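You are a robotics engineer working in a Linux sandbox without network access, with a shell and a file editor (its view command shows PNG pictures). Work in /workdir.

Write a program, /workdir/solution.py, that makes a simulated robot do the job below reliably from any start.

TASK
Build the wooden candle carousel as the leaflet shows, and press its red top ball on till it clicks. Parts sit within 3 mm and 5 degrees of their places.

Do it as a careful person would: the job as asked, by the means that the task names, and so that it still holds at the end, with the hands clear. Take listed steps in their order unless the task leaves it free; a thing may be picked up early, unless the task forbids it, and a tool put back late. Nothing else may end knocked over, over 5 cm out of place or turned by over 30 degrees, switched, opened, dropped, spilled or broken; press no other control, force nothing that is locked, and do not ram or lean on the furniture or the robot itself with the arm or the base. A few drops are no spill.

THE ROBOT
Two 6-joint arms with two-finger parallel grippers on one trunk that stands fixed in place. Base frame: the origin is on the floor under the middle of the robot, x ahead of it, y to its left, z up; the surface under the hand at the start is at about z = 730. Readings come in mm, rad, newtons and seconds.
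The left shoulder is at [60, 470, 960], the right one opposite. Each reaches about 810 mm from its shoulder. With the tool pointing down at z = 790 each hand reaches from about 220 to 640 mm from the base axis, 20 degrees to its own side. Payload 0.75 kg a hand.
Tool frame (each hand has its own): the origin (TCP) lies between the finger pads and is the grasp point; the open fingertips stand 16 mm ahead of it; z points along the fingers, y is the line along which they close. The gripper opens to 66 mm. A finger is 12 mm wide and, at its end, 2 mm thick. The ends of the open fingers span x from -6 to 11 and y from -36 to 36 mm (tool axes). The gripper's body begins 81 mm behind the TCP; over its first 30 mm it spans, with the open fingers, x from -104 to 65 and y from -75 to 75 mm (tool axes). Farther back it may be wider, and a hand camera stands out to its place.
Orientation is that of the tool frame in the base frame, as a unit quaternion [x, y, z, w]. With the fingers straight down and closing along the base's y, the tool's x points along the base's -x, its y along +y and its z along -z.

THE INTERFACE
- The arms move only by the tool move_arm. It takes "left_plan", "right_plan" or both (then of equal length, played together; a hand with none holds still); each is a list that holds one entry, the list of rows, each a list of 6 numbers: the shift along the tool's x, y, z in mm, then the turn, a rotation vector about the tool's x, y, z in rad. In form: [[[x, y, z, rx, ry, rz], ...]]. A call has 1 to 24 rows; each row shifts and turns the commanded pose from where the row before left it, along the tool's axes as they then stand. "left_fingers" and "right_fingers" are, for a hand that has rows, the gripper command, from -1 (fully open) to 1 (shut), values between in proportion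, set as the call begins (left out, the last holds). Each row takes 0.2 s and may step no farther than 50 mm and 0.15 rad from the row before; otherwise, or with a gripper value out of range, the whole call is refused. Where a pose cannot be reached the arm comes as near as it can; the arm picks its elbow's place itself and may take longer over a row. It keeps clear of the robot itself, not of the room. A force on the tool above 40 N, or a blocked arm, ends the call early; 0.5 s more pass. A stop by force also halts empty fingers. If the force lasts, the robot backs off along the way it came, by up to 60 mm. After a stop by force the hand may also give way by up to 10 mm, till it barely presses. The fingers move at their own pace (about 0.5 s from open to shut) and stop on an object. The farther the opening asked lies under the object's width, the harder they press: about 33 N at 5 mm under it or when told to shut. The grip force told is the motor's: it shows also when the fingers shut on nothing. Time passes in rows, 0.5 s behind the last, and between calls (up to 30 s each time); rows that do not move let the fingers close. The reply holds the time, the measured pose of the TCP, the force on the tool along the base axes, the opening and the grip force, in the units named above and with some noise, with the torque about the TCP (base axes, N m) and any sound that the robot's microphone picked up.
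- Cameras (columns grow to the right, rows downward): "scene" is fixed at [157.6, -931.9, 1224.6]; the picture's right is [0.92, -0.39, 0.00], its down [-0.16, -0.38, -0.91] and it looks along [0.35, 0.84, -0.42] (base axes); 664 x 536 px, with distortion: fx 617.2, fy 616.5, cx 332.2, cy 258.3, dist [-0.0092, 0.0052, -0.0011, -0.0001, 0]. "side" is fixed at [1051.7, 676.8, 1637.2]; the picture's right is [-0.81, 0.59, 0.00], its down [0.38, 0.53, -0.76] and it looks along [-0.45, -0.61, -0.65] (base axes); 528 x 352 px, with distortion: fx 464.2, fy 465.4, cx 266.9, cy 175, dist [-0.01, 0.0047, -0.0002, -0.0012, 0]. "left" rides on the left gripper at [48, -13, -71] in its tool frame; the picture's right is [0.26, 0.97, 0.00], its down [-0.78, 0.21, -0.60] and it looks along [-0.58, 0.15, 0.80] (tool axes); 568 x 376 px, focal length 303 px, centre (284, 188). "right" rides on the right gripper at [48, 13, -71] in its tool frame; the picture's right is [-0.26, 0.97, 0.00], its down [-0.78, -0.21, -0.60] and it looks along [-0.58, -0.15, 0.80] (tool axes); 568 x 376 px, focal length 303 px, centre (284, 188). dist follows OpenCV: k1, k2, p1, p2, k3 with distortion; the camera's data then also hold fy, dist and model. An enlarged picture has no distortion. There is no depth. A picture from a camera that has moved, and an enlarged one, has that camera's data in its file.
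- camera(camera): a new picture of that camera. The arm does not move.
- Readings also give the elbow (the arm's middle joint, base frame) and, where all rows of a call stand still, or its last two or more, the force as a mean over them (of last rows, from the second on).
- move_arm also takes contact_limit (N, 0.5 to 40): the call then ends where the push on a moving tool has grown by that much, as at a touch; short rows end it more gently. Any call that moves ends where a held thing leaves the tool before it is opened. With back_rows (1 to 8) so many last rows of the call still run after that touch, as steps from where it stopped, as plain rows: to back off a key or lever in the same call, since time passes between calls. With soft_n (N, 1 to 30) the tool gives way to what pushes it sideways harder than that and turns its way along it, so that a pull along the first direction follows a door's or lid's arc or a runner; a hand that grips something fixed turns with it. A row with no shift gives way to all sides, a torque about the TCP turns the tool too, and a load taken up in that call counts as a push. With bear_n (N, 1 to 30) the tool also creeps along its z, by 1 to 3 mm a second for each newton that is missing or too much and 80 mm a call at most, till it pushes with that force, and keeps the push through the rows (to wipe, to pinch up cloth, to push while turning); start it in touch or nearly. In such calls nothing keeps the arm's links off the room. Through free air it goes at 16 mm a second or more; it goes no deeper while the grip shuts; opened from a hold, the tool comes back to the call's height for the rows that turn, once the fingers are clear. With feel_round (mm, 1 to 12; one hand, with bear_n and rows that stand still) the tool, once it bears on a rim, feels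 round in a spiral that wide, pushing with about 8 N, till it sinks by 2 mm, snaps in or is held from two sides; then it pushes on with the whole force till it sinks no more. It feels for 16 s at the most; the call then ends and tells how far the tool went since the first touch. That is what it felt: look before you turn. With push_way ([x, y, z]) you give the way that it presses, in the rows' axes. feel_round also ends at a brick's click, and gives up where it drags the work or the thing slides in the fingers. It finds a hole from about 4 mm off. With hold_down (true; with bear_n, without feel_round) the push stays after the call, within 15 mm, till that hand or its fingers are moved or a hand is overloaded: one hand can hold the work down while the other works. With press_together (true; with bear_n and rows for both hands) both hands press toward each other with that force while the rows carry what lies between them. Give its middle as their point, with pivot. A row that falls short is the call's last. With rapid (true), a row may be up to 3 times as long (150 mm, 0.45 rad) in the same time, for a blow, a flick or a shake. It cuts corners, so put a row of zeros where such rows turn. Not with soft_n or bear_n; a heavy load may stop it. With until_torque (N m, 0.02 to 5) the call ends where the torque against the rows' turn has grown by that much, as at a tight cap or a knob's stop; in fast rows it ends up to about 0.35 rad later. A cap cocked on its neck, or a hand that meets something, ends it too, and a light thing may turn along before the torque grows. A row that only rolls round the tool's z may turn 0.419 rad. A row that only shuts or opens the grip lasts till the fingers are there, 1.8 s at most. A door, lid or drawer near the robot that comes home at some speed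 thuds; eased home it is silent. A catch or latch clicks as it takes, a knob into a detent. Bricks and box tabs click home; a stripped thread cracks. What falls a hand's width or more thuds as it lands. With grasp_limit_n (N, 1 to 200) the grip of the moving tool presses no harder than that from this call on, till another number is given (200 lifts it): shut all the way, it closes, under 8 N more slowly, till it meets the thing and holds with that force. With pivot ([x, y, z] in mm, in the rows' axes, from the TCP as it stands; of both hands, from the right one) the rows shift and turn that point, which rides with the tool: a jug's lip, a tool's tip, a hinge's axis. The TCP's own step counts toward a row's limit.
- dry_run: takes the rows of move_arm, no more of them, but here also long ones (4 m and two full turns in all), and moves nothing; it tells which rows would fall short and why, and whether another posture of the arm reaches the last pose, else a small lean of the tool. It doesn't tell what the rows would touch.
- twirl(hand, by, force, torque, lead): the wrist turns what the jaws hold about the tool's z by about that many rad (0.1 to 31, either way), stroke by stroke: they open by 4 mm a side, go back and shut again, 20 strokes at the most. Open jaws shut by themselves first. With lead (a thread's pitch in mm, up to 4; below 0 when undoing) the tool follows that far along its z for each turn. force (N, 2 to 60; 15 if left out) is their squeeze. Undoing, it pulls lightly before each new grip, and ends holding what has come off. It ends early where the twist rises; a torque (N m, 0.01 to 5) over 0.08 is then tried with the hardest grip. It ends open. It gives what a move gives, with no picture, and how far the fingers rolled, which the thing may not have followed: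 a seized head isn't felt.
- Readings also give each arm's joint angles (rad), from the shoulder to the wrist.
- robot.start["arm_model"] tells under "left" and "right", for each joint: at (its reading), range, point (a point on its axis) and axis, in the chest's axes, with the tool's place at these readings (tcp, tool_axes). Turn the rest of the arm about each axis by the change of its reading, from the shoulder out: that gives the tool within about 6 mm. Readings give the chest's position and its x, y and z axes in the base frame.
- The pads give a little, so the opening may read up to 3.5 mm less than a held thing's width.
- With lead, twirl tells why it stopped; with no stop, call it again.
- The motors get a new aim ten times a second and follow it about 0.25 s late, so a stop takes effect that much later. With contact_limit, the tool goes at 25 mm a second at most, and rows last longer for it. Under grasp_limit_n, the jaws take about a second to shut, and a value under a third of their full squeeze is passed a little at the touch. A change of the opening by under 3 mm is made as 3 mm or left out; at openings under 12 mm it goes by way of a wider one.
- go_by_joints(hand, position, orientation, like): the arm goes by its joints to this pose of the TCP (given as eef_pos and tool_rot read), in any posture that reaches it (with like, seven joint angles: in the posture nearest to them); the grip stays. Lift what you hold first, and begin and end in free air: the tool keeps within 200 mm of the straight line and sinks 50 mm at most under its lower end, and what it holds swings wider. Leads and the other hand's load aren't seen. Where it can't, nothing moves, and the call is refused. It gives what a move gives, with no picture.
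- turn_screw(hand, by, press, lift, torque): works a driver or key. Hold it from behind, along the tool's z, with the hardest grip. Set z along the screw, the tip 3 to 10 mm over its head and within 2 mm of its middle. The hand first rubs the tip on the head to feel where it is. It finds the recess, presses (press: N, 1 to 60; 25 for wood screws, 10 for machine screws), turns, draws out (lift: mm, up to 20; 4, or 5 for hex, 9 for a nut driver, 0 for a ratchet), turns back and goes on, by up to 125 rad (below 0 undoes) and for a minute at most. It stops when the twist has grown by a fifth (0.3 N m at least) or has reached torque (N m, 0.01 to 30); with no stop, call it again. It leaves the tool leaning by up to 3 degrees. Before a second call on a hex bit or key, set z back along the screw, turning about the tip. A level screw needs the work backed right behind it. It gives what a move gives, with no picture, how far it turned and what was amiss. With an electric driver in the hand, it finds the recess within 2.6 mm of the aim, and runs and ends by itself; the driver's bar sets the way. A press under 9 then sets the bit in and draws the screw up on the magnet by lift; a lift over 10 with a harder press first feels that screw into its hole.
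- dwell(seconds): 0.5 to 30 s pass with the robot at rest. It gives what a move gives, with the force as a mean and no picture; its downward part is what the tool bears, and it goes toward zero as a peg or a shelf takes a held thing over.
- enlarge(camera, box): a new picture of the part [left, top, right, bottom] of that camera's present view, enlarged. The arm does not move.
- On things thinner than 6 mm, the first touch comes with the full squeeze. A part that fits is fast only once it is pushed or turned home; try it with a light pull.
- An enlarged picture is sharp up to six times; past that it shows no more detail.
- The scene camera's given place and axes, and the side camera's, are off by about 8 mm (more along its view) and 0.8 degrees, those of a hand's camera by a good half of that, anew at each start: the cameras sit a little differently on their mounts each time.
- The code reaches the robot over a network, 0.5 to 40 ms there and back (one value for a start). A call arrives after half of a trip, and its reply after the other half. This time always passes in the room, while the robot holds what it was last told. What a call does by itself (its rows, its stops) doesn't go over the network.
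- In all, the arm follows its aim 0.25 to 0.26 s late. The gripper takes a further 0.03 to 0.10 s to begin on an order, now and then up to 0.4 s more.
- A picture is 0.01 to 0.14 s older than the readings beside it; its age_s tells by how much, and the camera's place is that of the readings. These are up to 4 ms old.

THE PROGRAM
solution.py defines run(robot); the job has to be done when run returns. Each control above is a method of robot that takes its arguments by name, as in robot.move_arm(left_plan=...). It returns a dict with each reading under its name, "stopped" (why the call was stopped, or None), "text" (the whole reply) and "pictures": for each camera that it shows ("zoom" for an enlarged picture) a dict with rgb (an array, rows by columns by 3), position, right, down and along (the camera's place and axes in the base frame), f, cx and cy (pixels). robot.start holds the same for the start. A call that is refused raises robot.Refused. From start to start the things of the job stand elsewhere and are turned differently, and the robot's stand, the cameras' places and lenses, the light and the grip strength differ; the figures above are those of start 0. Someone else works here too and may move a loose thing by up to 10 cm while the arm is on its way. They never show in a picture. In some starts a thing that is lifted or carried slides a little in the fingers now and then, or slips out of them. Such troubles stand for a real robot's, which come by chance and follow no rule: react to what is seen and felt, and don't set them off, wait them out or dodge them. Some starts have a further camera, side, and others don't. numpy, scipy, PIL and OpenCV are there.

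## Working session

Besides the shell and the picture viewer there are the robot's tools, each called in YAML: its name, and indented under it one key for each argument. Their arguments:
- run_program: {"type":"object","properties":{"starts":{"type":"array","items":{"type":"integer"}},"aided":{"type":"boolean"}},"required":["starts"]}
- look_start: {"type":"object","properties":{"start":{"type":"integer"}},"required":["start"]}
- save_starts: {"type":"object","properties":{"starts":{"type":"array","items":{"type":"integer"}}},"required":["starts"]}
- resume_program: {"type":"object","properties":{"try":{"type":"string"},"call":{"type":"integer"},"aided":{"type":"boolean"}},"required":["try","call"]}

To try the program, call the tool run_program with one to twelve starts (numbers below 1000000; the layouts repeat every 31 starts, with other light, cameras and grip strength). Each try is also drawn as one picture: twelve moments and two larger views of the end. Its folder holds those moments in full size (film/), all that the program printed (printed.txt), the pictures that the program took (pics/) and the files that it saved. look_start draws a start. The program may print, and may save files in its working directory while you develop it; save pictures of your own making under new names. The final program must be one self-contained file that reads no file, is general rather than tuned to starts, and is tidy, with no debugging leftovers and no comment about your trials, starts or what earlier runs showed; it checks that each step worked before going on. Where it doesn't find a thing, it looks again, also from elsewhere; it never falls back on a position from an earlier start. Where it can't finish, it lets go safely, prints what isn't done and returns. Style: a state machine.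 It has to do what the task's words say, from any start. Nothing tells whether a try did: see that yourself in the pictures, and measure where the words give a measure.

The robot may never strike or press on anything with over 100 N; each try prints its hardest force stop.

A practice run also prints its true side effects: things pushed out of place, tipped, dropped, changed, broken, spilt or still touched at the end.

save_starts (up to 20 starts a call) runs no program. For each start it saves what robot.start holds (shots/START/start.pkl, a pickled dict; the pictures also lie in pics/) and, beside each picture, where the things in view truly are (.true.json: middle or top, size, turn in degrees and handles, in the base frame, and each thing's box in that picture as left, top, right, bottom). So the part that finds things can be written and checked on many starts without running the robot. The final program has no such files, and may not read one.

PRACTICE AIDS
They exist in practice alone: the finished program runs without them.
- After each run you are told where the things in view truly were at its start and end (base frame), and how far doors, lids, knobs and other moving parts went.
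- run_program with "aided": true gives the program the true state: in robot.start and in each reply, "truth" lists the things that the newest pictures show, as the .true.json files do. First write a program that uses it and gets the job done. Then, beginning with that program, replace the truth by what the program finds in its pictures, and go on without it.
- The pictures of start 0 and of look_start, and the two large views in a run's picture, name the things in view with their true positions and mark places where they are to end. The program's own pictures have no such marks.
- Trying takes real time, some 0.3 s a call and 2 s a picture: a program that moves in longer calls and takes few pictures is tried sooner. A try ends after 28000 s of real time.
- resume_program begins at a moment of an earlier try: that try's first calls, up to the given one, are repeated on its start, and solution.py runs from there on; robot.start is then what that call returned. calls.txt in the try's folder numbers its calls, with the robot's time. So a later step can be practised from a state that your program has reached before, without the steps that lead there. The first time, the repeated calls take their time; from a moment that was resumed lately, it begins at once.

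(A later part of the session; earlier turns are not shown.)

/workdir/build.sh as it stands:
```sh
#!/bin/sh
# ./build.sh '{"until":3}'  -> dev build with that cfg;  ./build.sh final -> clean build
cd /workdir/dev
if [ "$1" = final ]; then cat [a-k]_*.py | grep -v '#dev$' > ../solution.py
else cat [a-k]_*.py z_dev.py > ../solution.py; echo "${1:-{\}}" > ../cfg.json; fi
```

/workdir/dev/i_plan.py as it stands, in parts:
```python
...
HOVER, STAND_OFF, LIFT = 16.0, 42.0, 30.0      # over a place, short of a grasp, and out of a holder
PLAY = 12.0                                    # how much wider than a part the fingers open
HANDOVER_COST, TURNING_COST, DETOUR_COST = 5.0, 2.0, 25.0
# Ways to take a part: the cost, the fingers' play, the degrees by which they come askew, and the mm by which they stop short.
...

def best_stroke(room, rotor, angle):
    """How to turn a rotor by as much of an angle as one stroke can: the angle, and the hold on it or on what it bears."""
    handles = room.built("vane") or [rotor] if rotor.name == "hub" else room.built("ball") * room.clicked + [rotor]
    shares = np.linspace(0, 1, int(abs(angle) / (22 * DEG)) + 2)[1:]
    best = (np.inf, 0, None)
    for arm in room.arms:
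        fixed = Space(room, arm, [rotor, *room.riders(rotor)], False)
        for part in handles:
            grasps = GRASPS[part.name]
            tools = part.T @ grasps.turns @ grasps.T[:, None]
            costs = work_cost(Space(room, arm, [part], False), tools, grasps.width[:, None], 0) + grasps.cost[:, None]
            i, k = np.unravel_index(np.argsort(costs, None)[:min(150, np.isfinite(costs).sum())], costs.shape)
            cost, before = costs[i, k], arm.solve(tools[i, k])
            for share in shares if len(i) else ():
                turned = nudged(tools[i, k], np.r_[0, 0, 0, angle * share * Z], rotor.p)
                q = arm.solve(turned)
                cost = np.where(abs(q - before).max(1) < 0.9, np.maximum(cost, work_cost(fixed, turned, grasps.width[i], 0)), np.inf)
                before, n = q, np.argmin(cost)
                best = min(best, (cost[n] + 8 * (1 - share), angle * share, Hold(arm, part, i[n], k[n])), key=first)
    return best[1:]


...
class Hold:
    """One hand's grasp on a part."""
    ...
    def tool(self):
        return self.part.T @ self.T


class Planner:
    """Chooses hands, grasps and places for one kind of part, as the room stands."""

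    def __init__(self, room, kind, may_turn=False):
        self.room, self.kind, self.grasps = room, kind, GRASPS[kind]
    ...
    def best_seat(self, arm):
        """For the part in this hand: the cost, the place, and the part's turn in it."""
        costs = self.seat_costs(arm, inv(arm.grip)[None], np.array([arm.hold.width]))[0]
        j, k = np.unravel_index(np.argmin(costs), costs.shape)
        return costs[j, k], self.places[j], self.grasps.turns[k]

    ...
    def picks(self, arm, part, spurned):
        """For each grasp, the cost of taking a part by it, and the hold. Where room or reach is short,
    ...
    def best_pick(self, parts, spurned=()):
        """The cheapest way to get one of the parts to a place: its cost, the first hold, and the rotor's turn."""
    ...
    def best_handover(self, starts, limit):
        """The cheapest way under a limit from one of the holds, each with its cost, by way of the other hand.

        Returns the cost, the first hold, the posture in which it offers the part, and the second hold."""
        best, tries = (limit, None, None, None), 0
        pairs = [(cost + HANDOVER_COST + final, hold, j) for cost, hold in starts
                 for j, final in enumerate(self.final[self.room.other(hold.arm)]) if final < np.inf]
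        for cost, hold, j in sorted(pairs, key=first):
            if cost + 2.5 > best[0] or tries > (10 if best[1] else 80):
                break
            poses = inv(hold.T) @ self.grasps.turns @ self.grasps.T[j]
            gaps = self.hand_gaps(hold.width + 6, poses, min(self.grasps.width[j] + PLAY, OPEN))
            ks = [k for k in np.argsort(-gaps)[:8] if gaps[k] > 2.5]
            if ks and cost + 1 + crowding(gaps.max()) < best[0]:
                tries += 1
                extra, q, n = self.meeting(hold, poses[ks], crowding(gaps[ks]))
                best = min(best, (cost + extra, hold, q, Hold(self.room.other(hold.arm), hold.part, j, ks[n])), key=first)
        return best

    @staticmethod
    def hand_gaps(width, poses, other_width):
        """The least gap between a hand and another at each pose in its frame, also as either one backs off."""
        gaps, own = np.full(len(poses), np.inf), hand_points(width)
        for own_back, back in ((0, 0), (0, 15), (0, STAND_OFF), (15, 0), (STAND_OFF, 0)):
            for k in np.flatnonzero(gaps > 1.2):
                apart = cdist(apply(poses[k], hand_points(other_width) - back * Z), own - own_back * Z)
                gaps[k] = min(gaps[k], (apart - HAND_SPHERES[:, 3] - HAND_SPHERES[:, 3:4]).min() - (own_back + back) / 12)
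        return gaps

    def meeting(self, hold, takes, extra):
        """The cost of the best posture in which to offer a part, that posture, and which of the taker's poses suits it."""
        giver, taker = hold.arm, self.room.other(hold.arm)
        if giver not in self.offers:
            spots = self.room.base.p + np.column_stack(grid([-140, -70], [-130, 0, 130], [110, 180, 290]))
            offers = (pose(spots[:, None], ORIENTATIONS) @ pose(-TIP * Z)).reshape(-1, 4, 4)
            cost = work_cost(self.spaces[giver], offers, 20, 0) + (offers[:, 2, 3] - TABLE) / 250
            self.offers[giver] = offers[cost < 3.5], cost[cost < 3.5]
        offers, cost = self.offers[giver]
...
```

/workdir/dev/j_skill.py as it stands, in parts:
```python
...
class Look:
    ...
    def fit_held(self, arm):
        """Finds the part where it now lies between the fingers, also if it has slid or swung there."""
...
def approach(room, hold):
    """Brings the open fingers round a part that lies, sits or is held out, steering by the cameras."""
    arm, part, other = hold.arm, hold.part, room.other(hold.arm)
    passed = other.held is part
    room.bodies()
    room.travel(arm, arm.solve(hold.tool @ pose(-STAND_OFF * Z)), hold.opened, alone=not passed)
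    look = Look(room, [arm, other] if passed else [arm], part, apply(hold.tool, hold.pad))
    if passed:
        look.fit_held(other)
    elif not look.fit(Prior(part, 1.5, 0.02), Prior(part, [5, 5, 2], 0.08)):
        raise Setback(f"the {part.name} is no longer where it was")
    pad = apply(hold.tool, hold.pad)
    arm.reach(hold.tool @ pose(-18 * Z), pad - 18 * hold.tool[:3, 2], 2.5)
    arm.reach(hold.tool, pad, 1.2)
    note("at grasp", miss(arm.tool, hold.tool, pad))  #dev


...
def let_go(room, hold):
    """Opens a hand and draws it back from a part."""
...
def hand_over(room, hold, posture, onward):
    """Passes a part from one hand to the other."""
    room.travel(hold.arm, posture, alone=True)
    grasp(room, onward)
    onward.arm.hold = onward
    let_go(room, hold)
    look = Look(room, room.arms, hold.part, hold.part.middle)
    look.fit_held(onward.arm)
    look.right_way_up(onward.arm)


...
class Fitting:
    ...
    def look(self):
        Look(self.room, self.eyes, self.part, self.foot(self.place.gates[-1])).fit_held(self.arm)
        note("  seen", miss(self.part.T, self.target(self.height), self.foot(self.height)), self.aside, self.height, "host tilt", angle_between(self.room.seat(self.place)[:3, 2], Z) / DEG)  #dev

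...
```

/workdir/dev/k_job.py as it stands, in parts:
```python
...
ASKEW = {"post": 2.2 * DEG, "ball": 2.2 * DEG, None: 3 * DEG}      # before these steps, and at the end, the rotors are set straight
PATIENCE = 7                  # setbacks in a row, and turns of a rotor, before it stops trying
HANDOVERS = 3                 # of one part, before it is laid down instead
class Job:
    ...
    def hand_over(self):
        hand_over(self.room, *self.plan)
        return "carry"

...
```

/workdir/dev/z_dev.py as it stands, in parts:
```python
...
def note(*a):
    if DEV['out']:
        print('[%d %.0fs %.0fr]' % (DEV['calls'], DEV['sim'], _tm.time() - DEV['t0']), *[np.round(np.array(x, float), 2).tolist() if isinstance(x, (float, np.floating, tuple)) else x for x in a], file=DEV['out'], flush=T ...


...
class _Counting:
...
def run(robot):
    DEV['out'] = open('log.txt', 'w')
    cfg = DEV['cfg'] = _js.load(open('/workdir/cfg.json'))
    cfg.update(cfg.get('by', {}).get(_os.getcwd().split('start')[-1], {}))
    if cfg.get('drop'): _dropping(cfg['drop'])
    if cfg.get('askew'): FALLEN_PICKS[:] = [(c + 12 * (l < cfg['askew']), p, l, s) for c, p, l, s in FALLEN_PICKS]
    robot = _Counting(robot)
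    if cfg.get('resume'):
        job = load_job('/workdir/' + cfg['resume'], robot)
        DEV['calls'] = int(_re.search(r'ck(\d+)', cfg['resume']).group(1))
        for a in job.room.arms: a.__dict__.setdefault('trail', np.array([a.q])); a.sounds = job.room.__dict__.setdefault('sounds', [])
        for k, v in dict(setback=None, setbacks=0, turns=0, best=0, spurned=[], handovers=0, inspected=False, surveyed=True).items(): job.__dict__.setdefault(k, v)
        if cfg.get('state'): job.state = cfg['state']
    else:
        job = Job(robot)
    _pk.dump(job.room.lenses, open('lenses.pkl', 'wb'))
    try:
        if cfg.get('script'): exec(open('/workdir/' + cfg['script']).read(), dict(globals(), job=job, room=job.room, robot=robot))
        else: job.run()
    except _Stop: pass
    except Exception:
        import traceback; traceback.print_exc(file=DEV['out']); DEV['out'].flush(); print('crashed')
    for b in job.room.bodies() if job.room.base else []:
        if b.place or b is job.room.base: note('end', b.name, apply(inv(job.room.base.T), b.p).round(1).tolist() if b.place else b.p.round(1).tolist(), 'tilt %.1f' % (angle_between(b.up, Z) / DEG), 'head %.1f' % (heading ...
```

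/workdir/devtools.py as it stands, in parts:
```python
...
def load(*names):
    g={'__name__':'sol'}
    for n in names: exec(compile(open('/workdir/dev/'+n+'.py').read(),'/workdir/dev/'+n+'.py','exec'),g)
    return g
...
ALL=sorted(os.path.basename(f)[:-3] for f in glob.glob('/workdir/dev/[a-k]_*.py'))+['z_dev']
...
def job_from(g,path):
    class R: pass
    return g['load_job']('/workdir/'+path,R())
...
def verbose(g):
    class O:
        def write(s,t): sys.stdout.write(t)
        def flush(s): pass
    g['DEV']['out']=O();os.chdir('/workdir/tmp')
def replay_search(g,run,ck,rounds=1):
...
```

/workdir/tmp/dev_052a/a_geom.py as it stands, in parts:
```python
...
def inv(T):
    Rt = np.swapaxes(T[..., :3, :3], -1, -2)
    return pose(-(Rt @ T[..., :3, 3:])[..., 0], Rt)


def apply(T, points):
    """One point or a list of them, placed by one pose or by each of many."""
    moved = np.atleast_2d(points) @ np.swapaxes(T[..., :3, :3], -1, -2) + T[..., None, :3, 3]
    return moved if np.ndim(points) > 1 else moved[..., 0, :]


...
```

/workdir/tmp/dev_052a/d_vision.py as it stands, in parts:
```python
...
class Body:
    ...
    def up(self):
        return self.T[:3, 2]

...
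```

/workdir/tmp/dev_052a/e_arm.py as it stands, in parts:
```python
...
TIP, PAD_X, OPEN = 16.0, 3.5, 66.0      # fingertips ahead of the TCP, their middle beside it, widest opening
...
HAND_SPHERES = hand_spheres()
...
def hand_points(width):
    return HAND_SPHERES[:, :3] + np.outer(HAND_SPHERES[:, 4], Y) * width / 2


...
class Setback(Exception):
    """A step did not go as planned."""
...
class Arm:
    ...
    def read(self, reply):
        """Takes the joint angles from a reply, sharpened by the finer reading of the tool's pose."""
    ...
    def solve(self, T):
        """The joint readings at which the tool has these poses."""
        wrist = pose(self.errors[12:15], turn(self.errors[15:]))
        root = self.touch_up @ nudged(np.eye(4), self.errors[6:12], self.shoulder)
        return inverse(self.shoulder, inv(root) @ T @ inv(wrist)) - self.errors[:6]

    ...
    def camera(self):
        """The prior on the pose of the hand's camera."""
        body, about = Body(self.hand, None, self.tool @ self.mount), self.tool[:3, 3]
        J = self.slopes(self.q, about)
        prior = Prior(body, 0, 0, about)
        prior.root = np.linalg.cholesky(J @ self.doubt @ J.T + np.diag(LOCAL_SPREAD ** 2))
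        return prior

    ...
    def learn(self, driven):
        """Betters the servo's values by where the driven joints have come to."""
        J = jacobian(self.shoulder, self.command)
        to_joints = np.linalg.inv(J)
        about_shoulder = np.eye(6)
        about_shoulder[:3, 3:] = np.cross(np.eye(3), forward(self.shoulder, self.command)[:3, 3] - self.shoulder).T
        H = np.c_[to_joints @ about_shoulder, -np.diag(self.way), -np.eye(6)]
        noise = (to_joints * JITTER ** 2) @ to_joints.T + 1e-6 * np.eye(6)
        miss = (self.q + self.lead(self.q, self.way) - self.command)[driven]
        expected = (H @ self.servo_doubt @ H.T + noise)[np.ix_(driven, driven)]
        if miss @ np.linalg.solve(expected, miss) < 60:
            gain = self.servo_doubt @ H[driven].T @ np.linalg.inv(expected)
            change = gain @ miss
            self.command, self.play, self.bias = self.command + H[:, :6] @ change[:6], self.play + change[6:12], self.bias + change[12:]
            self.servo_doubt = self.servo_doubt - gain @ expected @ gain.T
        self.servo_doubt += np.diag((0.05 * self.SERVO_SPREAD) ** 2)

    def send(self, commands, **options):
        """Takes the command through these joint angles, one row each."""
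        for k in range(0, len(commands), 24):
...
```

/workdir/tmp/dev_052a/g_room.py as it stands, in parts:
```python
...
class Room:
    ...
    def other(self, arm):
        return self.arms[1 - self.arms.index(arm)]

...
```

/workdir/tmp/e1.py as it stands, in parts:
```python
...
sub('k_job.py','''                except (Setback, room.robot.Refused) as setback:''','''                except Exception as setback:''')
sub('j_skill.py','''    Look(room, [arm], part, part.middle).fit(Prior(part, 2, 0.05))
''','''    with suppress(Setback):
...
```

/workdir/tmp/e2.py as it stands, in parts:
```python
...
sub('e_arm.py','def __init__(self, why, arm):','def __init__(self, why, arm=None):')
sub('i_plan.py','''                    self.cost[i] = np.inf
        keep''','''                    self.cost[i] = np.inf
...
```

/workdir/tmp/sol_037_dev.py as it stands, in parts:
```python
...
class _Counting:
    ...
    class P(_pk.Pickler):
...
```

```bash
cd /workdir && cp -r dev tmp/dev_056 && cat tmp/ed.py && cat > tmp/e60.py <<'E'
import sys; sys.path.insert(0,'/workdir/tmp')
def sub(f,a,b):
    p='/workdir/dev/'+f+'.py'; s=open(p).read(); assert s.count(a)==1,(f,a,s.count(a)); open(p,'w').write(s.replace(a,b))
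sub('i_plan','''            poses = inv(hold.T) @ self.grasps.turns @ self.grasps.T[j]
            gaps = self.hand_gaps(hold.width + 6, poses, min(self.grasps.width[j] + PLAY, OPEN))
''','''            poses = inv(hold.T) @ self.grasps.turns @ self.grasps.T[j]
            gaps = hand_gaps(hold.width, poses, self.grasps.width[j])
''')
sub('i_plan','''    @staticmethod
    def hand_gaps(width, poses, other_width):
        """The least gap between a hand and another at each pose in its frame, also as either one backs off."""
        gaps, own = np.full(len(poses), np.inf), hand_points(width)
        for own_back, back in ((0, 0), (0, 15), (0, STAND_OFF), (15, 0), (STAND_OFF, 0)):
            for k in np.flatnonzero(gaps > 1.2):
                apart = cdist(apply(poses[k], hand_points(other_width) - back * Z), own - own_back * Z)
                gaps[k] = min(gaps[k], (apart - HAND_SPHERES[:, 3] - HAND_SPHERES[:, 3:4]).min() - (own_back + back) / 12)
        return gaps

''','')
sub('i_plan','''def best_stroke(room, rotor, angle):
''','''def hand_gaps(width, poses, taker_width, play=PLAY / 2):
    """The least gap between a hand that gives a part and one that takes it at each pose in the giver's frame,
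    while the taker comes and shuts, and the giver opens by the play and goes."""
    moments = [(0, 0, 0, 0), (play, 0, 0, 0), (0, 0, PLAY, 0), (play / 2, 0, 0, 0), (0, 0, PLAY / 2, 0)]
    moments += [moment for back in (7, 15, STAND_OFF) for moment in ((0, 0, PLAY, back), (play, back, 0, 0))]
    gaps = np.full(len(poses), np.inf)
    for wider, back, taker_wider, taker_back in moments:
        giver, taker = hand_points(width + wider) - back * Z, hand_points(taker_width + taker_wider) - taker_back * Z
        for k in np.flatnonzero(gaps > 1.2):
            apart = cdist(apply(poses[k], taker), giver) - HAND_SPHERES[:, 3] - HAND_SPHERES[:, 3:4]
            gaps[k] = min(gaps[k], apart.min() - (back + taker_back) / 12)
    return gaps


def best_stroke(room, rotor, angle):
''')
sub('i_plan','''        return self.part.T @ self.T

''','''        return self.part.T @ self.T

    def gap_to(self, taker, play=PLAY / 2):
        """The least gap between the hands as the part is passed to another hold."""
        return hand_gaps(self.width, [inv(self.T) @ taker.T], taker.width, play)[0]

''')
sub('j_skill','''        look.fit_held(other)
''','''        look.fit_held(other)
        note("gap", other.hold.gap_to(hold), other.hold.gap_to(hold, PLAY))  #dev
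        if other.hold.gap_to(hold) < 1.2:
            raise Setback(f"the {part.name} has shifted in the hand")
''')
sub('j_skill','''    onward.arm.hold = onward
    let_go(room, hold)
''','''    onward.arm.hold = onward
    hold.opened = hold.width + (PLAY if hold.gap_to(onward, PLAY) > 2 else PLAY / 2)
    let_go(room, hold)
''')
sub('e_arm','''            self.servo_doubt = self.servo_doubt - gain @ expected @ gain.T
''','''            self.servo_doubt = self.servo_doubt - gain @ expected @ gain.T
        else:                                          # a great miss is believed only when it comes again and again
            note("EV outlier", self.hand, miss @ np.linalg.solve(expected, miss))  #dev
            self.servo_doubt[:6, :6] *= 4
''')
sub('k_job','PATIENCE = 7                  #','PATIENCE = 10                 #')
E
./py tmp/e60.py
cat > tmp/p12.py <<'E'
# new planner on the saved hand-overs: replan the pick before, and the hand-over from the hold as it was
import sys; sys.path.insert(0,'/workdir')
from devtools import *
g=load(*ALL)
fs=[f for r in sys.argv[2:] for f in sorted(glob.glob(f'runs/{r}/ck*hand_over.pkl'))]
def show(c,h,on): return 'c%.1f %s%d z%s -> %d z%s gap %.1f/%.1f'%(c,h.arm.hand[0],g['tilt_of'](h),g['apply'](h.T,h.pad).round().astype(int)[::2],g['tilt_of'](on),g['apply'](on.T,on.pad).round().astype(int)[::2],h.gap_to(on),h.gap_to(on,12))
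for f in fs:
    job=job_from(g,f); hold,q,on=job.plan; kind=hold.part.name; room=job.room
    if kind not in sys.argv[1]: continue
    t=time.time(); P=g['Planner'](room,kind)
    cost=P.best_seat(hold.arm)[0]
    c,h,_,o=P.best_handover([(0,hold)],min(cost,25))
    print(f[5:24],kind,'seat %.1f'%cost,'| was',show(0,hold,on),'| now',show(c,h,o) if h else 'NONE','%.0fs'%(time.time()-t),flush=True)
E
(./py tmp/p12.py candle,tree,ball '03[2347]*' '04*' > tmp/p12a.txt 2>&1 &  ./py tmp/p12.py vane '04*' > tmp/p12b.txt 2>&1 & sleep 150); cat tmp/p12a.txt tmp/p12b.txt
```

```text
def sub(f,a,b):
    f='/workdir/dev/'+f if '/' not in f else f
    s=open(f).read(); assert s.count(a)==1,(f,a,s.count(a)); open(f,'w').write(s.replace(a,b))
def between(f,a,b,new):
    f='/workdir/dev/'+f if '/' not in f else f
    s=open(f).read(); assert s.count(a)==1,(f,a,s.count(a)); i=s.index(a); j=len(s) if b is None else s.index(b,i); open(f,'w').write(s[:i]+new+s[j:])
032_start2/ck0622_h candle seat inf | was c0.0 r38 z[ 0 56] -> -68 z[ 0 32] gap 1.5/0.2 | now c14.0 r38 z[ 0 56] -> -75 z[ 0 32] gap 4.6/4.3 29s
033_start31/ck0614_ candle seat inf | was c0.0 r52 z[ 1 32] -> -60 z[ 0 57] gap 4.3/4.3 | now c12.3 r52 z[ 1 32] -> -60 z[ 0 57] gap 4.3/4.3 24s
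033_start34/ck0298_ tree seat inf | was c0.0 l-105 z[ 0 24] -> -45 z[ 0 34] gap 2.7/2.7 | now c11.1 l-105 z[ 0 24] -> -30 z[ 0 34] gap 4.7/4.7 7s
034_start36/ck0590_ candle seat inf | was c0.0 l-45 z[ 1 52] -> -68 z[ 0 32] gap 0.4/0.4 | now NONE 25s
034_start36/ck0672_ candle seat inf | was c0.0 r29 z[ 0 56] -> -68 z[ 0 32] gap 0.8/-1.2 | now c12.9 r29 z[ 0 56] -> -75 z[ 0 32] gap 4.0/3.6 24s
034_start50/ck0651_ candle seat inf | was c0.0 r45 z[ 0 33] -> -52 z[ 0 57] gap 2.2/2.2 | now NONE 19s
044_start1/ck1135_h vane seat inf | was c0.0 l31 z[6 6] -> -45 z[20  5] gap 5.3/5.3 | now c9.1 l31 z[6 6] -> -45 z[20  5] gap 5.3/5.3 3s
044_start1/ck1220_h vane seat inf | was c0.0 l30 z[5 5] -> -45 z[20  5] gap 4.1/4.1 | now c8.8 l30 z[5 5] -> -45 z[20  5] gap 6.4/6.4 3s
044_start69/ck1382_ vane seat inf | was c0.0 l27 z[6 6] -> -45 z[20  5] gap 5.3/5.3 | now c9.4 l27 z[6 6] -> -45 z[20  5] gap 5.3/5.3 3s
045_start35/ck1288_ vane seat inf | was c0.0 l30 z[20  6] -> 90 z[20  5] gap -0.4/-0.4 | now NONE 0s
045_start35/ck1410_ vane seat inf | was c0.0 l-179 z[4 5] -> -30 z[25  5] gap 4.4/4.4 | now c9.3 l-179 z[4 5] -> -30 z[25  5] gap 4.4/4.4 3s
045_start35/ck1520_ vane seat inf | was c0.0 l29 z[21  5] -> 90 z[20  5] gap -0.3/-0.3 | now NONE 0s
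047_start48/ck1648_ vane seat inf | was c0.0 l-176 z[4 5] -> -45 z[20  5] gap 6.3/6.3 | now c8.9 l-176 z[4 5] -> -45 z[20  5] gap 6.3/6.3 4s
047_start62/ck1236_ vane seat inf | was c0.0 l30 z[5 5] -> -45 z[20  5] gap 3.8/3.8 | now c8.8 l30 z[5 5] -> -45 z[20  5] gap 6.0/6.0 3s
047_start62/ck1326_ vane seat inf | was c0.0 l29 z[5 5] -> -45 z[20  5] gap 6.0/6.0 | now c9.6 l29 z[5 5] -> -45 z[20  5] gap 6.0/6.0 2s
047_start62/ck1442_ vane seat inf | was c0.0 l29 z[5 4] -> -45 z[20  5] gap 4.0/4.0 | now c8.5 l29 z[5 4] -> -45 z[20  5] gap 6.8/6.8 3s
047_start62/ck1552_ vane seat inf | was c0.0 l29 z[5 5] -> -45 z[20  5] gap 5.9/5.9 | now c8.8 l29 z[5 5] -> -45 z[20  5] gap 5.9/5.9 3s
047_start62/ck1664_ vane seat inf | was c0.0 l37 z[6 6] -> -45 z[20  5] gap 3.9/3.9 | now c8.8 l37 z[6 6] -> 38 z[20  5] gap 5.6/5.6 2s
047_start66/ck1444_ vane seat inf | was c0.0 l30 z[5 5] -> -45 z[20  5] gap 6.0/6.0 | now c8.8 l30 z[5 5] -> -45 z[20  5] gap 6.0/6.0 3s
047_start66/ck1538_ vane seat inf | was c0.0 l29 z[5 6] -> -45 z[20  5] gap 5.8/5.8 | now c8.9 l29 z[5 6] -> -45 z[20  5] gap 5.8/5.8 3s
049_start22/ck1142_ vane seat inf | was c0.0 l29 z[6 6] -> 38 z[20  5] gap 5.1/5.1 | now c11.0 l29 z[6 6] -> -38 z[20  5] gap 3.7/3.7 3s
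049_start22/ck1263_ vane seat inf | was c0.0 l28 z[2 6] -> -45 z[20  5] gap 6.4/6.4 | now c8.3 l28 z[2 6] -> -45 z[20  5] gap 6.4/6.4 2s
049_start22/ck1373_ vane seat inf | was c0.0 l29 z[4 6] -> -45 z[20  5] gap 5.2/5.2 | now c8.6 l29 z[4 6] -> -45 z[20  5] gap 5.2/5.2 2s
049_start22/ck1480_ vane seat inf | was c0.0 l29 z[5 4] -> -45 z[20  5] gap 6.4/6.4 | now c8.7 l29 z[5 4] -> -45 z[20  5] gap 6.4/6.4 3s
049_start23/ck1645_ vane seat inf | was c0.0 l30 z[5 5] -> -45 z[20  5] gap 3.9/3.9 | now c8.6 l30 z[5 5] -> -45 z[20  5] gap 6.3/6.3 4s
049_start24/ck1129_ vane seat inf | was c0.0 l30 z[7 5] -> -45 z[20  5] gap 4.6/4.6 | now c9.3 l30 z[7 5] -> -45 z[20  5] gap 4.6/4.6 4s
049_start24/ck1223_ vane seat inf | was c0.0 l30 z[7 4] -> -45 z[20  5] gap 4.5/4.5 | now c9.4 l30 z[7 4] -> -45 z[20  5] gap 4.5/4.5 3s
049_start24/ck1318_ vane seat inf | was c0.0 l37 z[3 6] -> -38 z[20  5] gap 6.3/6.3 | now c8.1 l37 z[3 6] -> -38 z[20  5] gap 6.3/6.3 2s
049_start24/ck1423_ vane seat inf | was c0.0 l38 z[21  4] -> -30 z[3 6] gap 8.7/8.7 | now c15.2 l38 z[21  4] -> -30 z[3 6] gap 8.7/8.7 2s
049_start24/ck1553_ vane seat inf | was c0.0 l29 z[4 4] -> -45 z[20  5] gap 4.8/4.8 | now c8.7 l29 z[4 4] -> -45 z[20  5] gap 4.8/4.8 2s
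049_start24/ck1673_ vane seat inf | was c0.0 l-36 z[2 8] -> 38 z[20  5] gap 9.2/9.2 | now c8.7 l-36 z[2 8] -> 38 z[20  5] gap 9.2/9.2 2s
049_start26/ck1520_ vane seat inf | was c0.0 l30 z[6 5] -> -45 z[20  5] gap 5.5/5.5 | now c8.9 l30 z[6 5] -> -45 z[20  5] gap 5.5/5.5 4s
049_start26/ck1608_ vane seat inf | was c0.0 l30 z[5 5] -> -45 z[20  5] gap 4.0/4.0 | now c8.7 l30 z[5 5] -> -45 z[20  5] gap 6.4/6.4 3s
049_start27/ck1469_ vane seat inf | was c0.0 l37 z[4 5] -> -45 z[20  5] gap 5.0/5.0 | now c8.3 l37 z[4 5] -> -45 z[20  5] gap 5.0/5.0 4s
049_start27/ck1574_ vane seat inf | was c0.0 l28 z[6 6] -> -45 z[20  5] gap 4.5/4.5 | now c9.5 l28 z[6 6] -> -45 z[20  5] gap 4.5/4.5 3s
049_start27/ck1682_ vane seat inf | was c0.0 l29 z[5 5] -> -45 z[20  5] gap 6.1/6.1 | now c8.9 l29 z[5 5] -> -45 z[20  5] gap 6.1/6.1 3s
```

```bash
cd /workdir && pkill -f p12.py; tail -n +7 tmp/p12a.txt; cat > tmp/e61.py <<'E'
import sys; sys.path.insert(0,'/workdir/tmp')
from ed import *
sub('i_plan.py','for k in np.flatnonzero(gaps > 1.2):\n            apart = cdist(apply(poses[k], taker)','for k in np.flatnonzero(gaps > LEAST_GAP):\n            apart = cdist(apply(poses[k], taker)')
sub('i_plan.py','if gaps[k] > 2.5]','if gaps[k] > 2 * LEAST_GAP]')
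sub('i_plan.py','HANDOVER_COST, TURNING_COST','LEAST_GAP = 1.0                                # between two hands on one part; they plan for twice that or more\nHANDOVER_COST, TURNING_COST')
sub('j_skill.py','if other.hold.gap_to(hold) < 1.2:','if other.hold.gap_to(hold) < LEAST_GAP:')
E
./py tmp/e61.py
cat > tmp/p13.py <<'E'
# new planner: the whole pick plan before each saved hand-over
import sys; sys.path.insert(0,'/workdir')
from devtools import *
g=load(*ALL)
def show(h): return '%s%d z%s'%(h.arm.hand[0],g['tilt_of'](h),g['apply'](h.T,h.pad).round().astype(int)[::2])
for a in sys.argv[1:]:
    run,n=a.split(':'); f=[f for f in sorted(glob.glob(f'runs/{run}/ck*_fetch.pkl')) if int(f.split('ck')[-1][:4])<int(n)][-1]
    job=job_from(g,f); room=job.room; kind=job.plan.part.name; t=time.time()
    P=g['Planner'](room,kind,True); real=P.best_handover; got=[]
    def spy(*a): got.append(real(*a)); return got[-1]
    P.best_handover=spy
    c,h,ang=P.best_pick([p for p in room.parts if p.name==kind and not p.place],[])
    o=got[-1][3]
    print(a,kind,room.base.p.round(),'was',show(job.plan),'| now c%.1f'%c,show(h),'turn %.0f'%(ang*57.3),'->',o and show(o),o and 'gap %.1f/%.1f'%(h.gap_to(o),h.gap_to(o,12)),'%.0fs'%(time.time()-t),flush=True)
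E
(./py tmp/p13.py 034_start36:590 034_start50:651 047_start62:852 049_start24:825 049_start24:341 049_start25:816 049_start27:830 > tmp/p13a.txt 2>&1 &  ./py tmp/p13.py 045_start35:1288 045_start35:1520 037_start40:657 044_start35:614 047_start66:700 049_start23:765 049_start26:777 047_start66:1662 > tmp/p13b.txt 2>&1 & sleep 240); cat tmp/p13a.txt tmp/p13b.txt
```

```text
037_start40/ck0657_ candle seat inf | was c0.0 r-30 z[ 1 57] -> 45 z[ 0 32] gap 1.1/1.1 | now c13.5 r-30 z[ 1 57] -> -75 z[ 0 32] gap 5.1/3.7 32s
034_start36:590 candle [480.   1. 730.] was l-45 z[ 0 50] | now c1.0 l-45 z[ 0 50] turn 0 -> None None 49s
034_start50:651 candle [ 527. -116.  730.] was r45 z[ 0 32] | now c11.8 r-68 z[ 0 32] turn 0 -> l-52 z[ 0 57] gap 4.6/4.6 57s
047_start62:852 candle [ 533. -165.  730.] was r52 z[ 0 32] | now c14.3 r52 z[ 0 32] turn 0 -> l-68 z[ 0 57] gap 4.4/4.4 49s
049_start24:825 candle [ 540. -152.  730.] was r52 z[ 0 32] | now c15.0 r52 z[ 0 32] turn 0 -> l-68 z[ 0 57] gap 4.4/4.4 50s
049_start24:341 tree [ 541. -152.  730.] was l-15 z[ 0 34] | now c25.8 l-30 z[ 0 34] turn 0 -> None None 3s
045_start35:1288 vane [482. -93. 730.] was l30 z[20  5] | now c16.5 l30 z[3 6] turn 0 -> r-45 z[20  5] gap 6.1/6.1 12s
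045_start35:1520 vane [482. -93. 730.] was l30 z[20  5] | now c16.6 l30 z[3 6] turn 0 -> r-45 z[20  5] gap 6.1/6.1 7s
037_start40:657 candle [ 488. -107.  730.] was r-30 z[ 0 57] | now c11.2 r-68 z[ 0 32] turn 0 -> l-52 z[ 0 57] gap 4.6/4.6 78s
044_start35:614 candle [482. -93. 730.] was r30 z[ 0 57] | now c11.4 r-52 z[ 0 57] turn 0 -> l45 z[ 0 32] gap 3.5/2.5 69s
```

```bash
cd /workdir && cat > tmp/p14.py <<'E'
import sys; sys.path.insert(0,'/workdir')
from devtools import *
g=load(*ALL); globals().update({k:g[k] for k in ('inv','apply','hand_gaps','Hold','tilt_of','crowding')})
def show(h): return '%s%d z%s'%(h.arm.hand[0],g['tilt_of'](h),g['apply'](h.T,h.pad).round().astype(int)[::2])
f=[f for f in sorted(glob.glob('runs/049_start24/ck*_fetch.pkl')) if int(f.split('ck')[-1][:4])<341][-1]
job=job_from(g,f); room=job.room
P=g['Planner'](room,'tree',True)
parts=[p for p in room.parts if p.name=='tree' and not p.place]
for p in parts:
    print(p.p.round(),p.up.round(2))
    for arm in room.arms:
        for c,h in P.picks(arm,p,[]):
            print(' pick',show(h),'%.1f'%c,'final %.1f'%P.final[arm][h.index])
            for j,fin in enumerate(P.final[room.other(arm)]):
                if fin<np.inf:
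                    gaps=hand_gaps(h.width,inv(h.T)@P.grasps.turns@P.grasps.T[j],P.grasps.width[j])
                    print('     ',show(Hold(room.other(arm),p,j,0)),'%.1f'%fin,'gap %.1f'%gaps.max())
E
./py tmp/p14.py; cat tmp/p13a.txt tmp/p13b.txt | tail -n 15 | cut -c1-170
```

```text
[669. 250. 730.] [-0.01 -0.    1.  ]
 pick l-60 z[ 0 24] 0.9 final inf
      r-75 z[ 0 24] 1.0 gap -3.1
      r-60 z[ 0 24] 0.7 gap -4.2
      r-45 z[ 0 24] 0.9 gap -3.2
      r30 z[ 0 24] 0.8 gap -3.6
      r45 z[ 0 24] 0.5 gap -3.3
      r60 z[ 0 24] 1.6 gap -3.1
      r-90 z[ 0 34] 10.0 gap -2.9
      r-75 z[ 0 34] 1.9 gap -2.1
      r-60 z[ 0 34] 1.7 gap -1.8
      r-45 z[ 0 34] 1.7 gap -1.0
      r-30 z[ 0 34] 3.3 gap -5.4
      r30 z[ 0 34] 1.8 gap -1.2
      r45 z[ 0 34] 1.5 gap -1.3
      r60 z[ 0 34] 1.9 gap -2.4
 pick l-45 z[ 0 24] 0.4 final inf
      r-75 z[ 0 24] 1.0 gap -3.7
      r-60 z[ 0 24] 0.7 gap -3.2
      r-45 z[ 0 24] 0.9 gap -12.4
      r30 z[ 0 24] 0.8 gap -4.9
      r45 z[ 0 24] 0.5 gap -3.6
      r60 z[ 0 24] 1.6 gap -3.3
      r-90 z[ 0 34] 10.0 gap -3.0
      r-75 z[ 0 34] 1.9 gap -2.1
      r-60 z[ 0 34] 1.7 gap -2.3
      r-45 z[ 0 34] 1.7 gap -10.3
      r-30 z[ 0 34] 3.3 gap -28.6
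      r30 z[ 0 34] 1.8 gap -2.8
      r45 z[ 0 34] 1.5 gap -2.2
      r60 z[ 0 34] 1.9 gap -2.0
 pick l-30 z[ 0 24] 0.3 final inf
      r-75 z[ 0 24] 1.0 gap -3.1
      r-60 z[ 0 24] 0.7 gap -8.7
      r-45 z[ 0 24] 0.9 gap -26.0
      r30 z[ 0 24] 0.8 gap -6.4
      r45 z[ 0 24] 0.5 gap -4.9
      r60 z[ 0 24] 1.6 gap -3.6
      r-90 z[ 0 34] 10.0 gap -3.8
      r-75 z[ 0 34] 1.9 gap -3.5
      r-60 z[ 0 34] 1.7 gap -8.6
      r-45 z[ 0 34] 1.7 gap -24.8
      r-30 z[ 0 34] 3.3 gap -27.8
      r30 z[ 0 34] 1.8 gap -5.3
      r45 z[ 0 34] 1.5 gap -3.1
      r60 z[ 0 34] 1.9 gap -3.2
 pick l30 z[ 0 24] 0.4 final inf
      r-75 z[ 0 24] 1.0 gap -3.3
      r-60 z[ 0 24] 0.7 gap -3.6
      r-45 z[ 0 24] 0.9 gap -4.9
      r30 z[ 0 24] 0.8 gap -14.0
      r45 z[ 0 24] 0.5 gap -4.5
      r60 z[ 0 24] 1.6 gap -4.0
      r-90 z[ 0 34] 10.0 gap -3.0
      r-75 z[ 0 34] 1.9 gap -2.2
      r-60 z[ 0 34] 1.7 gap -2.0
      r-45 z[ 0 34] 1.7 gap -1.7
      r-30 z[ 0 34] 3.3 gap -3.4
      r30 z[ 0 34] 1.8 gap -9.7
      r45 z[ 0 34] 1.5 gap -2.0
      r60 z[ 0 34] 1.9 gap -2.1
 pick l45 z[ 0 24] 0.9 final inf
      r-75 z[ 0 24] 1.0 gap -3.1
      r-60 z[ 0 24] 0.7 gap -3.3
      r-45 z[ 0 24] 0.9 gap -3.6
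      r30 z[ 0 24] 0.8 gap -4.5
      r45 z[ 0 24] 0.5 gap -4.0
      r60 z[ 0 24] 1.6 gap -3.4
      r-90 z[ 0 34] 10.0 gap -2.4
      r-75 z[ 0 34] 1.9 gap -2.1
      r-60 z[ 0 34] 1.7 gap -1.4
      r-45 z[ 0 34] 1.7 gap -0.9
      r-30 z[ 0 34] 3.3 gap -1.2
      r30 z[ 0 34] 1.8 gap -0.8
      r45 z[ 0 34] 1.5 gap -0.7
      r60 z[ 0 34] 1.9 gap -1.2
 pick l-60 z[ 0 34] 0.5 final inf
      r-75 z[ 0 24] 1.0 gap -1.5
      r-60 z[ 0 24] 0.7 gap -1.8
      r-45 z[ 0 24] 0.9 gap -2.3
      r30 z[ 0 24] 0.8 gap -2.0
      r45 z[ 0 24] 0.5 gap -1.4
      r60 z[ 0 24] 1.6 gap -0.8
      r-90 z[ 0 34] 10.0 gap -3.3
      r-75 z[ 0 34] 1.9 gap -3.1
      r-60 z[ 0 34] 1.7 gap -3.9
      r-45 z[ 0 34] 1.7 gap -3.2
      r-30 z[ 0 34] 3.3 gap -8.8
      r30 z[ 0 34] 1.8 gap -3.6
      r45 z[ 0 34] 1.5 gap -3.3
      r60 z[ 0 34] 1.9 gap -3.1
 pick l-45 z[ 0 34] 0.2 final inf
      r-75 z[ 0 24] 1.0 gap -1.4
      r-60 z[ 0 24] 0.7 gap -1.0
      r-45 z[ 0 24] 0.9 gap -10.3
      r30 z[ 0 24] 0.8 gap -1.7
      r45 z[ 0 24] 0.5 gap -0.9
      r60 z[ 0 24] 1.6 gap -0.7
      r-90 z[ 0 34] 10.0 gap -3.1
      r-75 z[ 0 34] 1.9 gap -3.5
      r-60 z[ 0 34] 1.7 gap -3.2
      r-45 z[ 0 34] 1.7 gap -12.4
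      r-30 z[ 0 34] 3.3 gap -26.0
      r30 z[ 0 34] 1.8 gap -4.9
      r45 z[ 0 34] 1.5 gap -3.6
      r60 z[ 0 34] 1.9 gap -3.3
 pick l-30 z[ 0 34] 0.2 final inf
      r-75 z[ 0 24] 1.0 gap -0.2
      r-60 z[ 0 24] 0.7 gap -5.4
      r-45 z[ 0 24] 0.9 gap -28.6
      r30 z[ 0 24] 0.8 gap -3.4
      r45 z[ 0 24] 0.5 gap -1.2
      r60 z[ 0 24] 1.6 gap -0.3
      r-90 z[ 0 34] 10.0 gap -1.6
      r-75 z[ 0 34] 1.9 gap -3.2
      r-60 z[ 0 34] 1.7 gap -8.8
      r-45 z[ 0 34] 1.7 gap -26.0
      r-30 z[ 0 34] 3.3 gap -27.4
      r30 z[ 0 34] 1.8 gap -6.4
      r45 z[ 0 34] 1.5 gap -4.9
      r60 z[ 0 34] 1.9 gap -3.6
 pick l-15 z[ 0 34] 6.2 final inf
      r-75 z[ 0 24] 1.0 gap 0.1
      r-60 z[ 0 24] 0.7 gap -4.6
      r-45 z[ 0 24] 0.9 gap -25.5
      r30 z[ 0 24] 0.8 gap -18.8
      r45 z[ 0 24] 0.5 gap -1.7
      r60 z[ 0 24] 1.6 gap -0.3
      r-90 z[ 0 34] 10.0 gap -0.9
      r-75 z[ 0 34] 1.9 gap -1.5
      r-60 z[ 0 34] 1.7 gap -7.9
      r-45 z[ 0 34] 1.7 gap -20.2
      r-30 z[ 0 34] 3.3 gap -24.4
      r30 z[ 0 34] 1.8 gap -19.1
      r45 z[ 0 34] 1.5 gap -6.4
      r60 z[ 0 34] 1.9 gap -4.7
 pick l15 z[ 0 34] 5.8 final inf
      r-75 z[ 0 24] 1.0 gap -0.8
      r-60 z[ 0 24] 0.7 gap -1.5
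      r-45 z[ 0 24] 0.9 gap -3.3
      r30 z[ 0 24] 0.8 gap -8.1
      r45 z[ 0 24] 0.5 gap -5.6
      r60 z[ 0 24] 1.6 gap -0.4
      r-90 z[ 0 34] 10.0 gap -1.4
      r-75 z[ 0 34] 1.9 gap -3.6
      r-60 z[ 0 34] 1.7 gap -4.9
      r-45 z[ 0 34] 1.7 gap -6.4
      r-30 z[ 0 34] 3.3 gap -22.2
      r30 z[ 0 34] 1.8 gap -11.4
      r45 z[ 0 34] 1.5 gap -11.0
      r60 z[ 0 34] 1.9 gap -4.5
 pick l30 z[ 0 34] 0.3 final inf
      r-75 z[ 0 24] 1.0 gap -0.6
      r-60 z[ 0 24] 0.7 gap -1.2
      r-45 z[ 0 24] 0.9 gap -2.8
      r30 z[ 0 24] 0.8 gap -9.7
      r45 z[ 0 24] 0.5 gap -0.8
      r60 z[ 0 24] 1.6 gap -0.3
      r-90 z[ 0 34] 10.0 gap -2.3
      r-75 z[ 0 34] 1.9 gap -3.3
      r-60 z[ 0 34] 1.7 gap -3.6
      r-45 z[ 0 34] 1.7 gap -4.9
      r-30 z[ 0 34] 3.3 gap -6.4
      r30 z[ 0 34] 1.8 gap -14.0
      r45 z[ 0 34] 1.5 gap -4.5
      r60 z[ 0 34] 1.9 gap -3.8
 pick l45 z[ 0 34] 0.5 final inf
      r-75 z[ 0 24] 1.0 gap -1.2
      r-60 z[ 0 24] 0.7 gap -1.3
      r-45 z[ 0 24] 0.9 gap -2.2
      r30 z[ 0 24] 0.8 gap -2.0
      r45 z[ 0 24] 0.5 gap -0.7
      r60 z[ 0 24] 1.6 gap -1.0
      r-90 z[ 0 34] 10.0 gap -3.3
      r-75 z[ 0 34] 1.9 gap -3.1
      r-60 z[ 0 34] 1.7 gap -3.3
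      r-45 z[ 0 34] 1.7 gap -3.6
      r-30 z[ 0 34] 3.3 gap -4.9
      r30 z[ 0 34] 1.8 gap -4.5
      r45 z[ 0 34] 1.5 gap -4.0
      r60 z[ 0 34] 1.9 gap -3.1
034_start36:590 candle [480.   1. 730.] was l-45 z[ 0 50] | now c1.0 l-45 z[ 0 50] turn 0 -> None None 49s
034_start50:651 candle [ 527. -116.  730.] was r45 z[ 0 32] | now c11.8 r-68 z[ 0 32] turn 0 -> l-52 z[ 0 57] gap 4.6/4.6 57s
047_start62:852 candle [ 533. -165.  730.] was r52 z[ 0 32] | now c14.3 r52 z[ 0 32] turn 0 -> l-68 z[ 0 57] gap 4.4/4.4 49s
049_start24:825 candle [ 540. -152.  730.] was r52 z[ 0 32] | now c15.0 r52 z[ 0 32] turn 0 -> l-68 z[ 0 57] gap 4.4/4.4 50s
049_start24:341 tree [ 541. -152.  730.] was l-15 z[ 0 34] | now c25.8 l-30 z[ 0 34] turn 0 -> None None 3s
045_start35:1288 vane [482. -93. 730.] was l30 z[20  5] | now c16.5 l30 z[3 6] turn 0 -> r-45 z[20  5] gap 6.1/6.1 12s
045_start35:1520 vane [482. -93. 730.] was l30 z[20  5] | now c16.6 l30 z[3 6] turn 0 -> r-45 z[20  5] gap 6.1/6.1 7s
037_start40:657 candle [ 488. -107.  730.] was r-30 z[ 0 57] | now c11.2 r-68 z[ 0 32] turn 0 -> l-52 z[ 0 57] gap 4.6/4.6 78s
044_start35:614 candle [482. -93. 730.] was r30 z[ 0 57] | now c11.4 r-52 z[ 0 57] turn 0 -> l45 z[ 0 32] gap 3.5/2.5 69s
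047_start66:700 candle [ 474. -107.  730.] was r38 z[ 0 57] | now c11.3 r-45 z[ 0 57] turn 0 -> l45 z[ 0 32] gap 3.4/2.4 76s
```

```bash
cd /workdir && grep -c "had to be laid down" runs/0[345]*/log.txt | grep -v ":0"; ./sm 047_start62 | cut -c1-260 | head -6; cat tmp/p13a.txt tmp/p13b.txt | cut -c1-170 | grep "049_start2[3567]\|ball"
```

```text
runs/032_start2/log.txt:1
runs/032_start5/log.txt:1
runs/033_start31/log.txt:2
runs/039_start4/log.txt:1
runs/040_start4/log.txt:1
runs/047_start62/log.txt:1
runs/049_start23/log.txt:1
runs/049_start25/log.txt:1
047_start62
 0-154 252r turntable r-15(0.2) seen4 st10 push low0.88 [0.2 -0.1 0.3 -0.1 0.1 0.4] True
 154-211 95r tree r45(1.93) seen3 st3 push low0.83 [-0.3 -0.3 0.1 -0.0 0.1 2.8] True
 211-294 120r tree r-60(3.97) seen5 st11 push low0.82 [0.2 -0.2 0.1 0.0 0.0 -0.6] True
 294-472 290r tree l-15(16.79)@120.0 tree l-15(13.96) tree r45(1.16) seen4 st9 push low0.8 [0.1 -0.4 0.1 -0.1 -0.0 2.1] True 317:EV turned 120.0 [(-0.08082443204001767)] 343:SETBACK the tree had to be laid down
 472-559 134r post r60(0.73) seen4 st5 push low0.84 [0.3 0.3 0.1 0.0 -0.2 -0.1] True 495:EV turned 4.28 [(-0.22764435161802515)]
```

```bash
cd /workdir
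./build.sh '{"until":11}' && ./py -c "import solution"
```

```text
(no output)
```

resume_program:
  try: "056_start51"
  call: 1002

```text
start 51: the program crashed; ended at 1226 s after 0 calls; force stops 3, the hardest at 40 N; side effects: none; picture: runs/057_start51/film.png
truly, at the start (base frame, mm): carousel base middle [485.0, -150.0, 744.0], turned -90.0 degrees; carousel turntable middle [662.0, -425.0, 820.0], turned -101.0 degrees; little fir tree middle [516.0, 56.0, 767.0], turned -91.0 degrees; turned post middle [420.0, -322.0, 811.0], turned -90.0 degrees; small red candle middle [355.0, -322.0, 773.0], turned -90.0 degrees; little fir tree middle [332.0, 50.0, 767.0], turned 153.0 degrees; turned post middle [420.0, -402.0, 811.0], turned -90.0 degrees; small red candle middle [355.0, -402.0, 773.0], turned -90.0 degrees; little fir tree middle [576.0, 28.0, 767.0], turned -91.0 degrees; turned post middle [420.0, -482.0, 811.0], turned -90.0 degrees; small red candle middle [355.0, -482.0, 773.0], turned -90.0 degrees; three-armed top frame middle [542.0, -350.0, 751.0], turned -90.0 degrees; vane hub middle [332.0, -8.0, 747.0], turned -102.0 degrees; wooden vane middle [310.0, 136.0, 738.0], turned -97.0 degrees; wooden vane middle [404.0, 161.0, 756.0], turned -91.0 degrees; wooden vane middle [450.0, 160.0, 756.0], turned -91.0 degrees
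truly, at the end (base frame, mm): carousel base middle [485.0, -150.0, 744.0], turned -90.0 degrees; carousel turntable middle [485.0, -150.0, 838.0], turned 30.0 degrees; little fir tree middle [498.0, -173.0, 795.0], turned 2.0 degrees; turned post middle [456.0, -100.0, 820.0], turned 88.0 degrees; small red candle middle [357.0, -322.0, 773.0], turned -90.0 degrees; little fir tree middle [498.0, -128.0, 795.0], turned -58.0 degrees; turned post middle [456.0, -200.0, 820.0], turned -120.0 degrees; small red candle middle [454.0, -40.0, 743.0], turned -41.0 degrees; little fir tree middle [459.0, -151.0, 795.0], turned -136.0 degrees; turned post middle [543.0, -150.0, 820.0], turned -91.0 degrees; small red candle middle [334.0, -67.0, 737.0], turned 151.0 degrees; three-armed top frame middle [499.0, -151.0, 888.0], turned -90.0 degrees; vane hub middle [332.0, -8.0, 747.0], turned -102.0 degrees; wooden vane middle [310.0, 136.0, 738.0], turned -98.0 degrees; wooden vane middle [404.0, 160.0, 756.0], turned -91.0 degrees; wooden vane middle [450.0, 160.0, 756.0], turned -91.0 degrees
Traceback (most recent call last):
  File "solution.py", line 2771, in run
    job = Job(robot)
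  File "solution.py", line 2418, in __init__
    self.room, self.state = Room(robot), "survey"
                            ~~~~^^^^^^^
  File "solution.py", line 1174, in __init__
    self.arms = [Arm(robot, hand, self.sounds) for hand in HANDS]
                 ~~~^^^^^^^^^^^^^^^^^^^^^^^^^^
  File "solution.py", line 850, in __init__
    self.mount = inv(forward(self.shoulder, self.q)) @ picture_pose(robot.start["pictures"][hand])
                                                                    ~~~~~~~~~~~~~~~~~~~~~~~^^^^^^
KeyError: 'left'
```

```bash
cd /workdir && sed -n 62,85p dev/z_dev.py; cat > tmp/e62.py <<'E'
import sys; sys.path.insert(0,'/workdir/tmp')
from ed import *
sub('z_dev.py','''    robot = _Counting(robot)
''','''    if not cfg.get('resume') and 'left' not in robot.start['pictures']:
        for name in ('scene', 'side', 'left', 'right'):
            try: robot.start['pictures'].update(robot.camera(camera=name)['pictures'])
            except Exception: pass
        note('joints', robot.start['left_joint angles'], robot.start['right_joint angles'])
    robot = _Counting(robot)
''')
E
./py tmp/e62.py; ./build.sh '{"until":11}' && ./py -c "import solution"; cat tmp/p13a.txt tmp/p13b.txt | cut -c1-170 | grep "049_start2[3567]\|ball"
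```

```text
def looked(look):
    per = ['%s%.2f/%d' % (v.camera.name[:2], *agreement([v], [look.part], look.bodies)) for v in look.views]
    low = sorted((s, int(n), b.name) for b in look.others for s, n in [agreement(look.wide, [b], look.bodies)] if n > 2 * b.shape.radius + 100)[:1]
    note('look', look.part.name, '%.2f' % agreement(look.views, [look.part], look.bodies)[0], ' '.join(per), 'low', *['%.2f/%d %s' % l for l in low], 'sd', np.sqrt(np.diag(look.part.spread))[:3].round(2).tolist())
    if DEV['out']:
        cv2.imwrite('look%04d.jpg' % DEV['calls'], sketch(look), [cv2.IMWRITE_JPEG_QUALITY, 85])


class _Counting:
    def __init__(self, robot): self._r = robot
    def __getattr__(self, name):
        f = getattr(self._r, name)
        if name in ('start', 'Refused'): return f
        def call(**kw):
            DEV['calls'] += 1
            r = f(**kw)
            DEV['sim'] = r.get('time_s', DEV['sim'])
            return r
        return call


def _ids():
    table = {'place%d' % k: p for k, p in enumerate(PLACES)}
    table.update({'shape' + k: s for k, s in SHAPES.items()})
049_start25:816 candle [527.  -5. 730.] was r30 z[ 0 57] | now c11.2 r-52 z[ 0 57] turn 0 -> l45 z[ 0 32] gap 3.5/2.5 55s
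049_start27:830 candle [541. -37. 730.] was r38 z[ 0 57] | now c10.7 r-68 z[ 0 32] turn 0 -> l-45 z[ 0 57] gap 4.8/4.8 57s
049_start23:765 candle [488. -75. 730.] was r-30 z[ 0 57] | now c11.0 r-68 z[ 0 32] turn 0 -> l-52 z[ 0 57] gap 4.6/4.6 70s
049_start26:777 candle [494. -98. 730.] was r38 z[ 0 57] | now c11.2 r-52 z[ 0 57] turn 0 -> l45 z[ 0 32] gap 3.5/2.5 65s
047_start66:1662 ball [ 475. -105.  730.] was l105 z[ 0 21] | now c11.6 l120 z[ 0 21] turn 0 -> r-15 z[ 0 21] gap 5.8/5.8 3s
```

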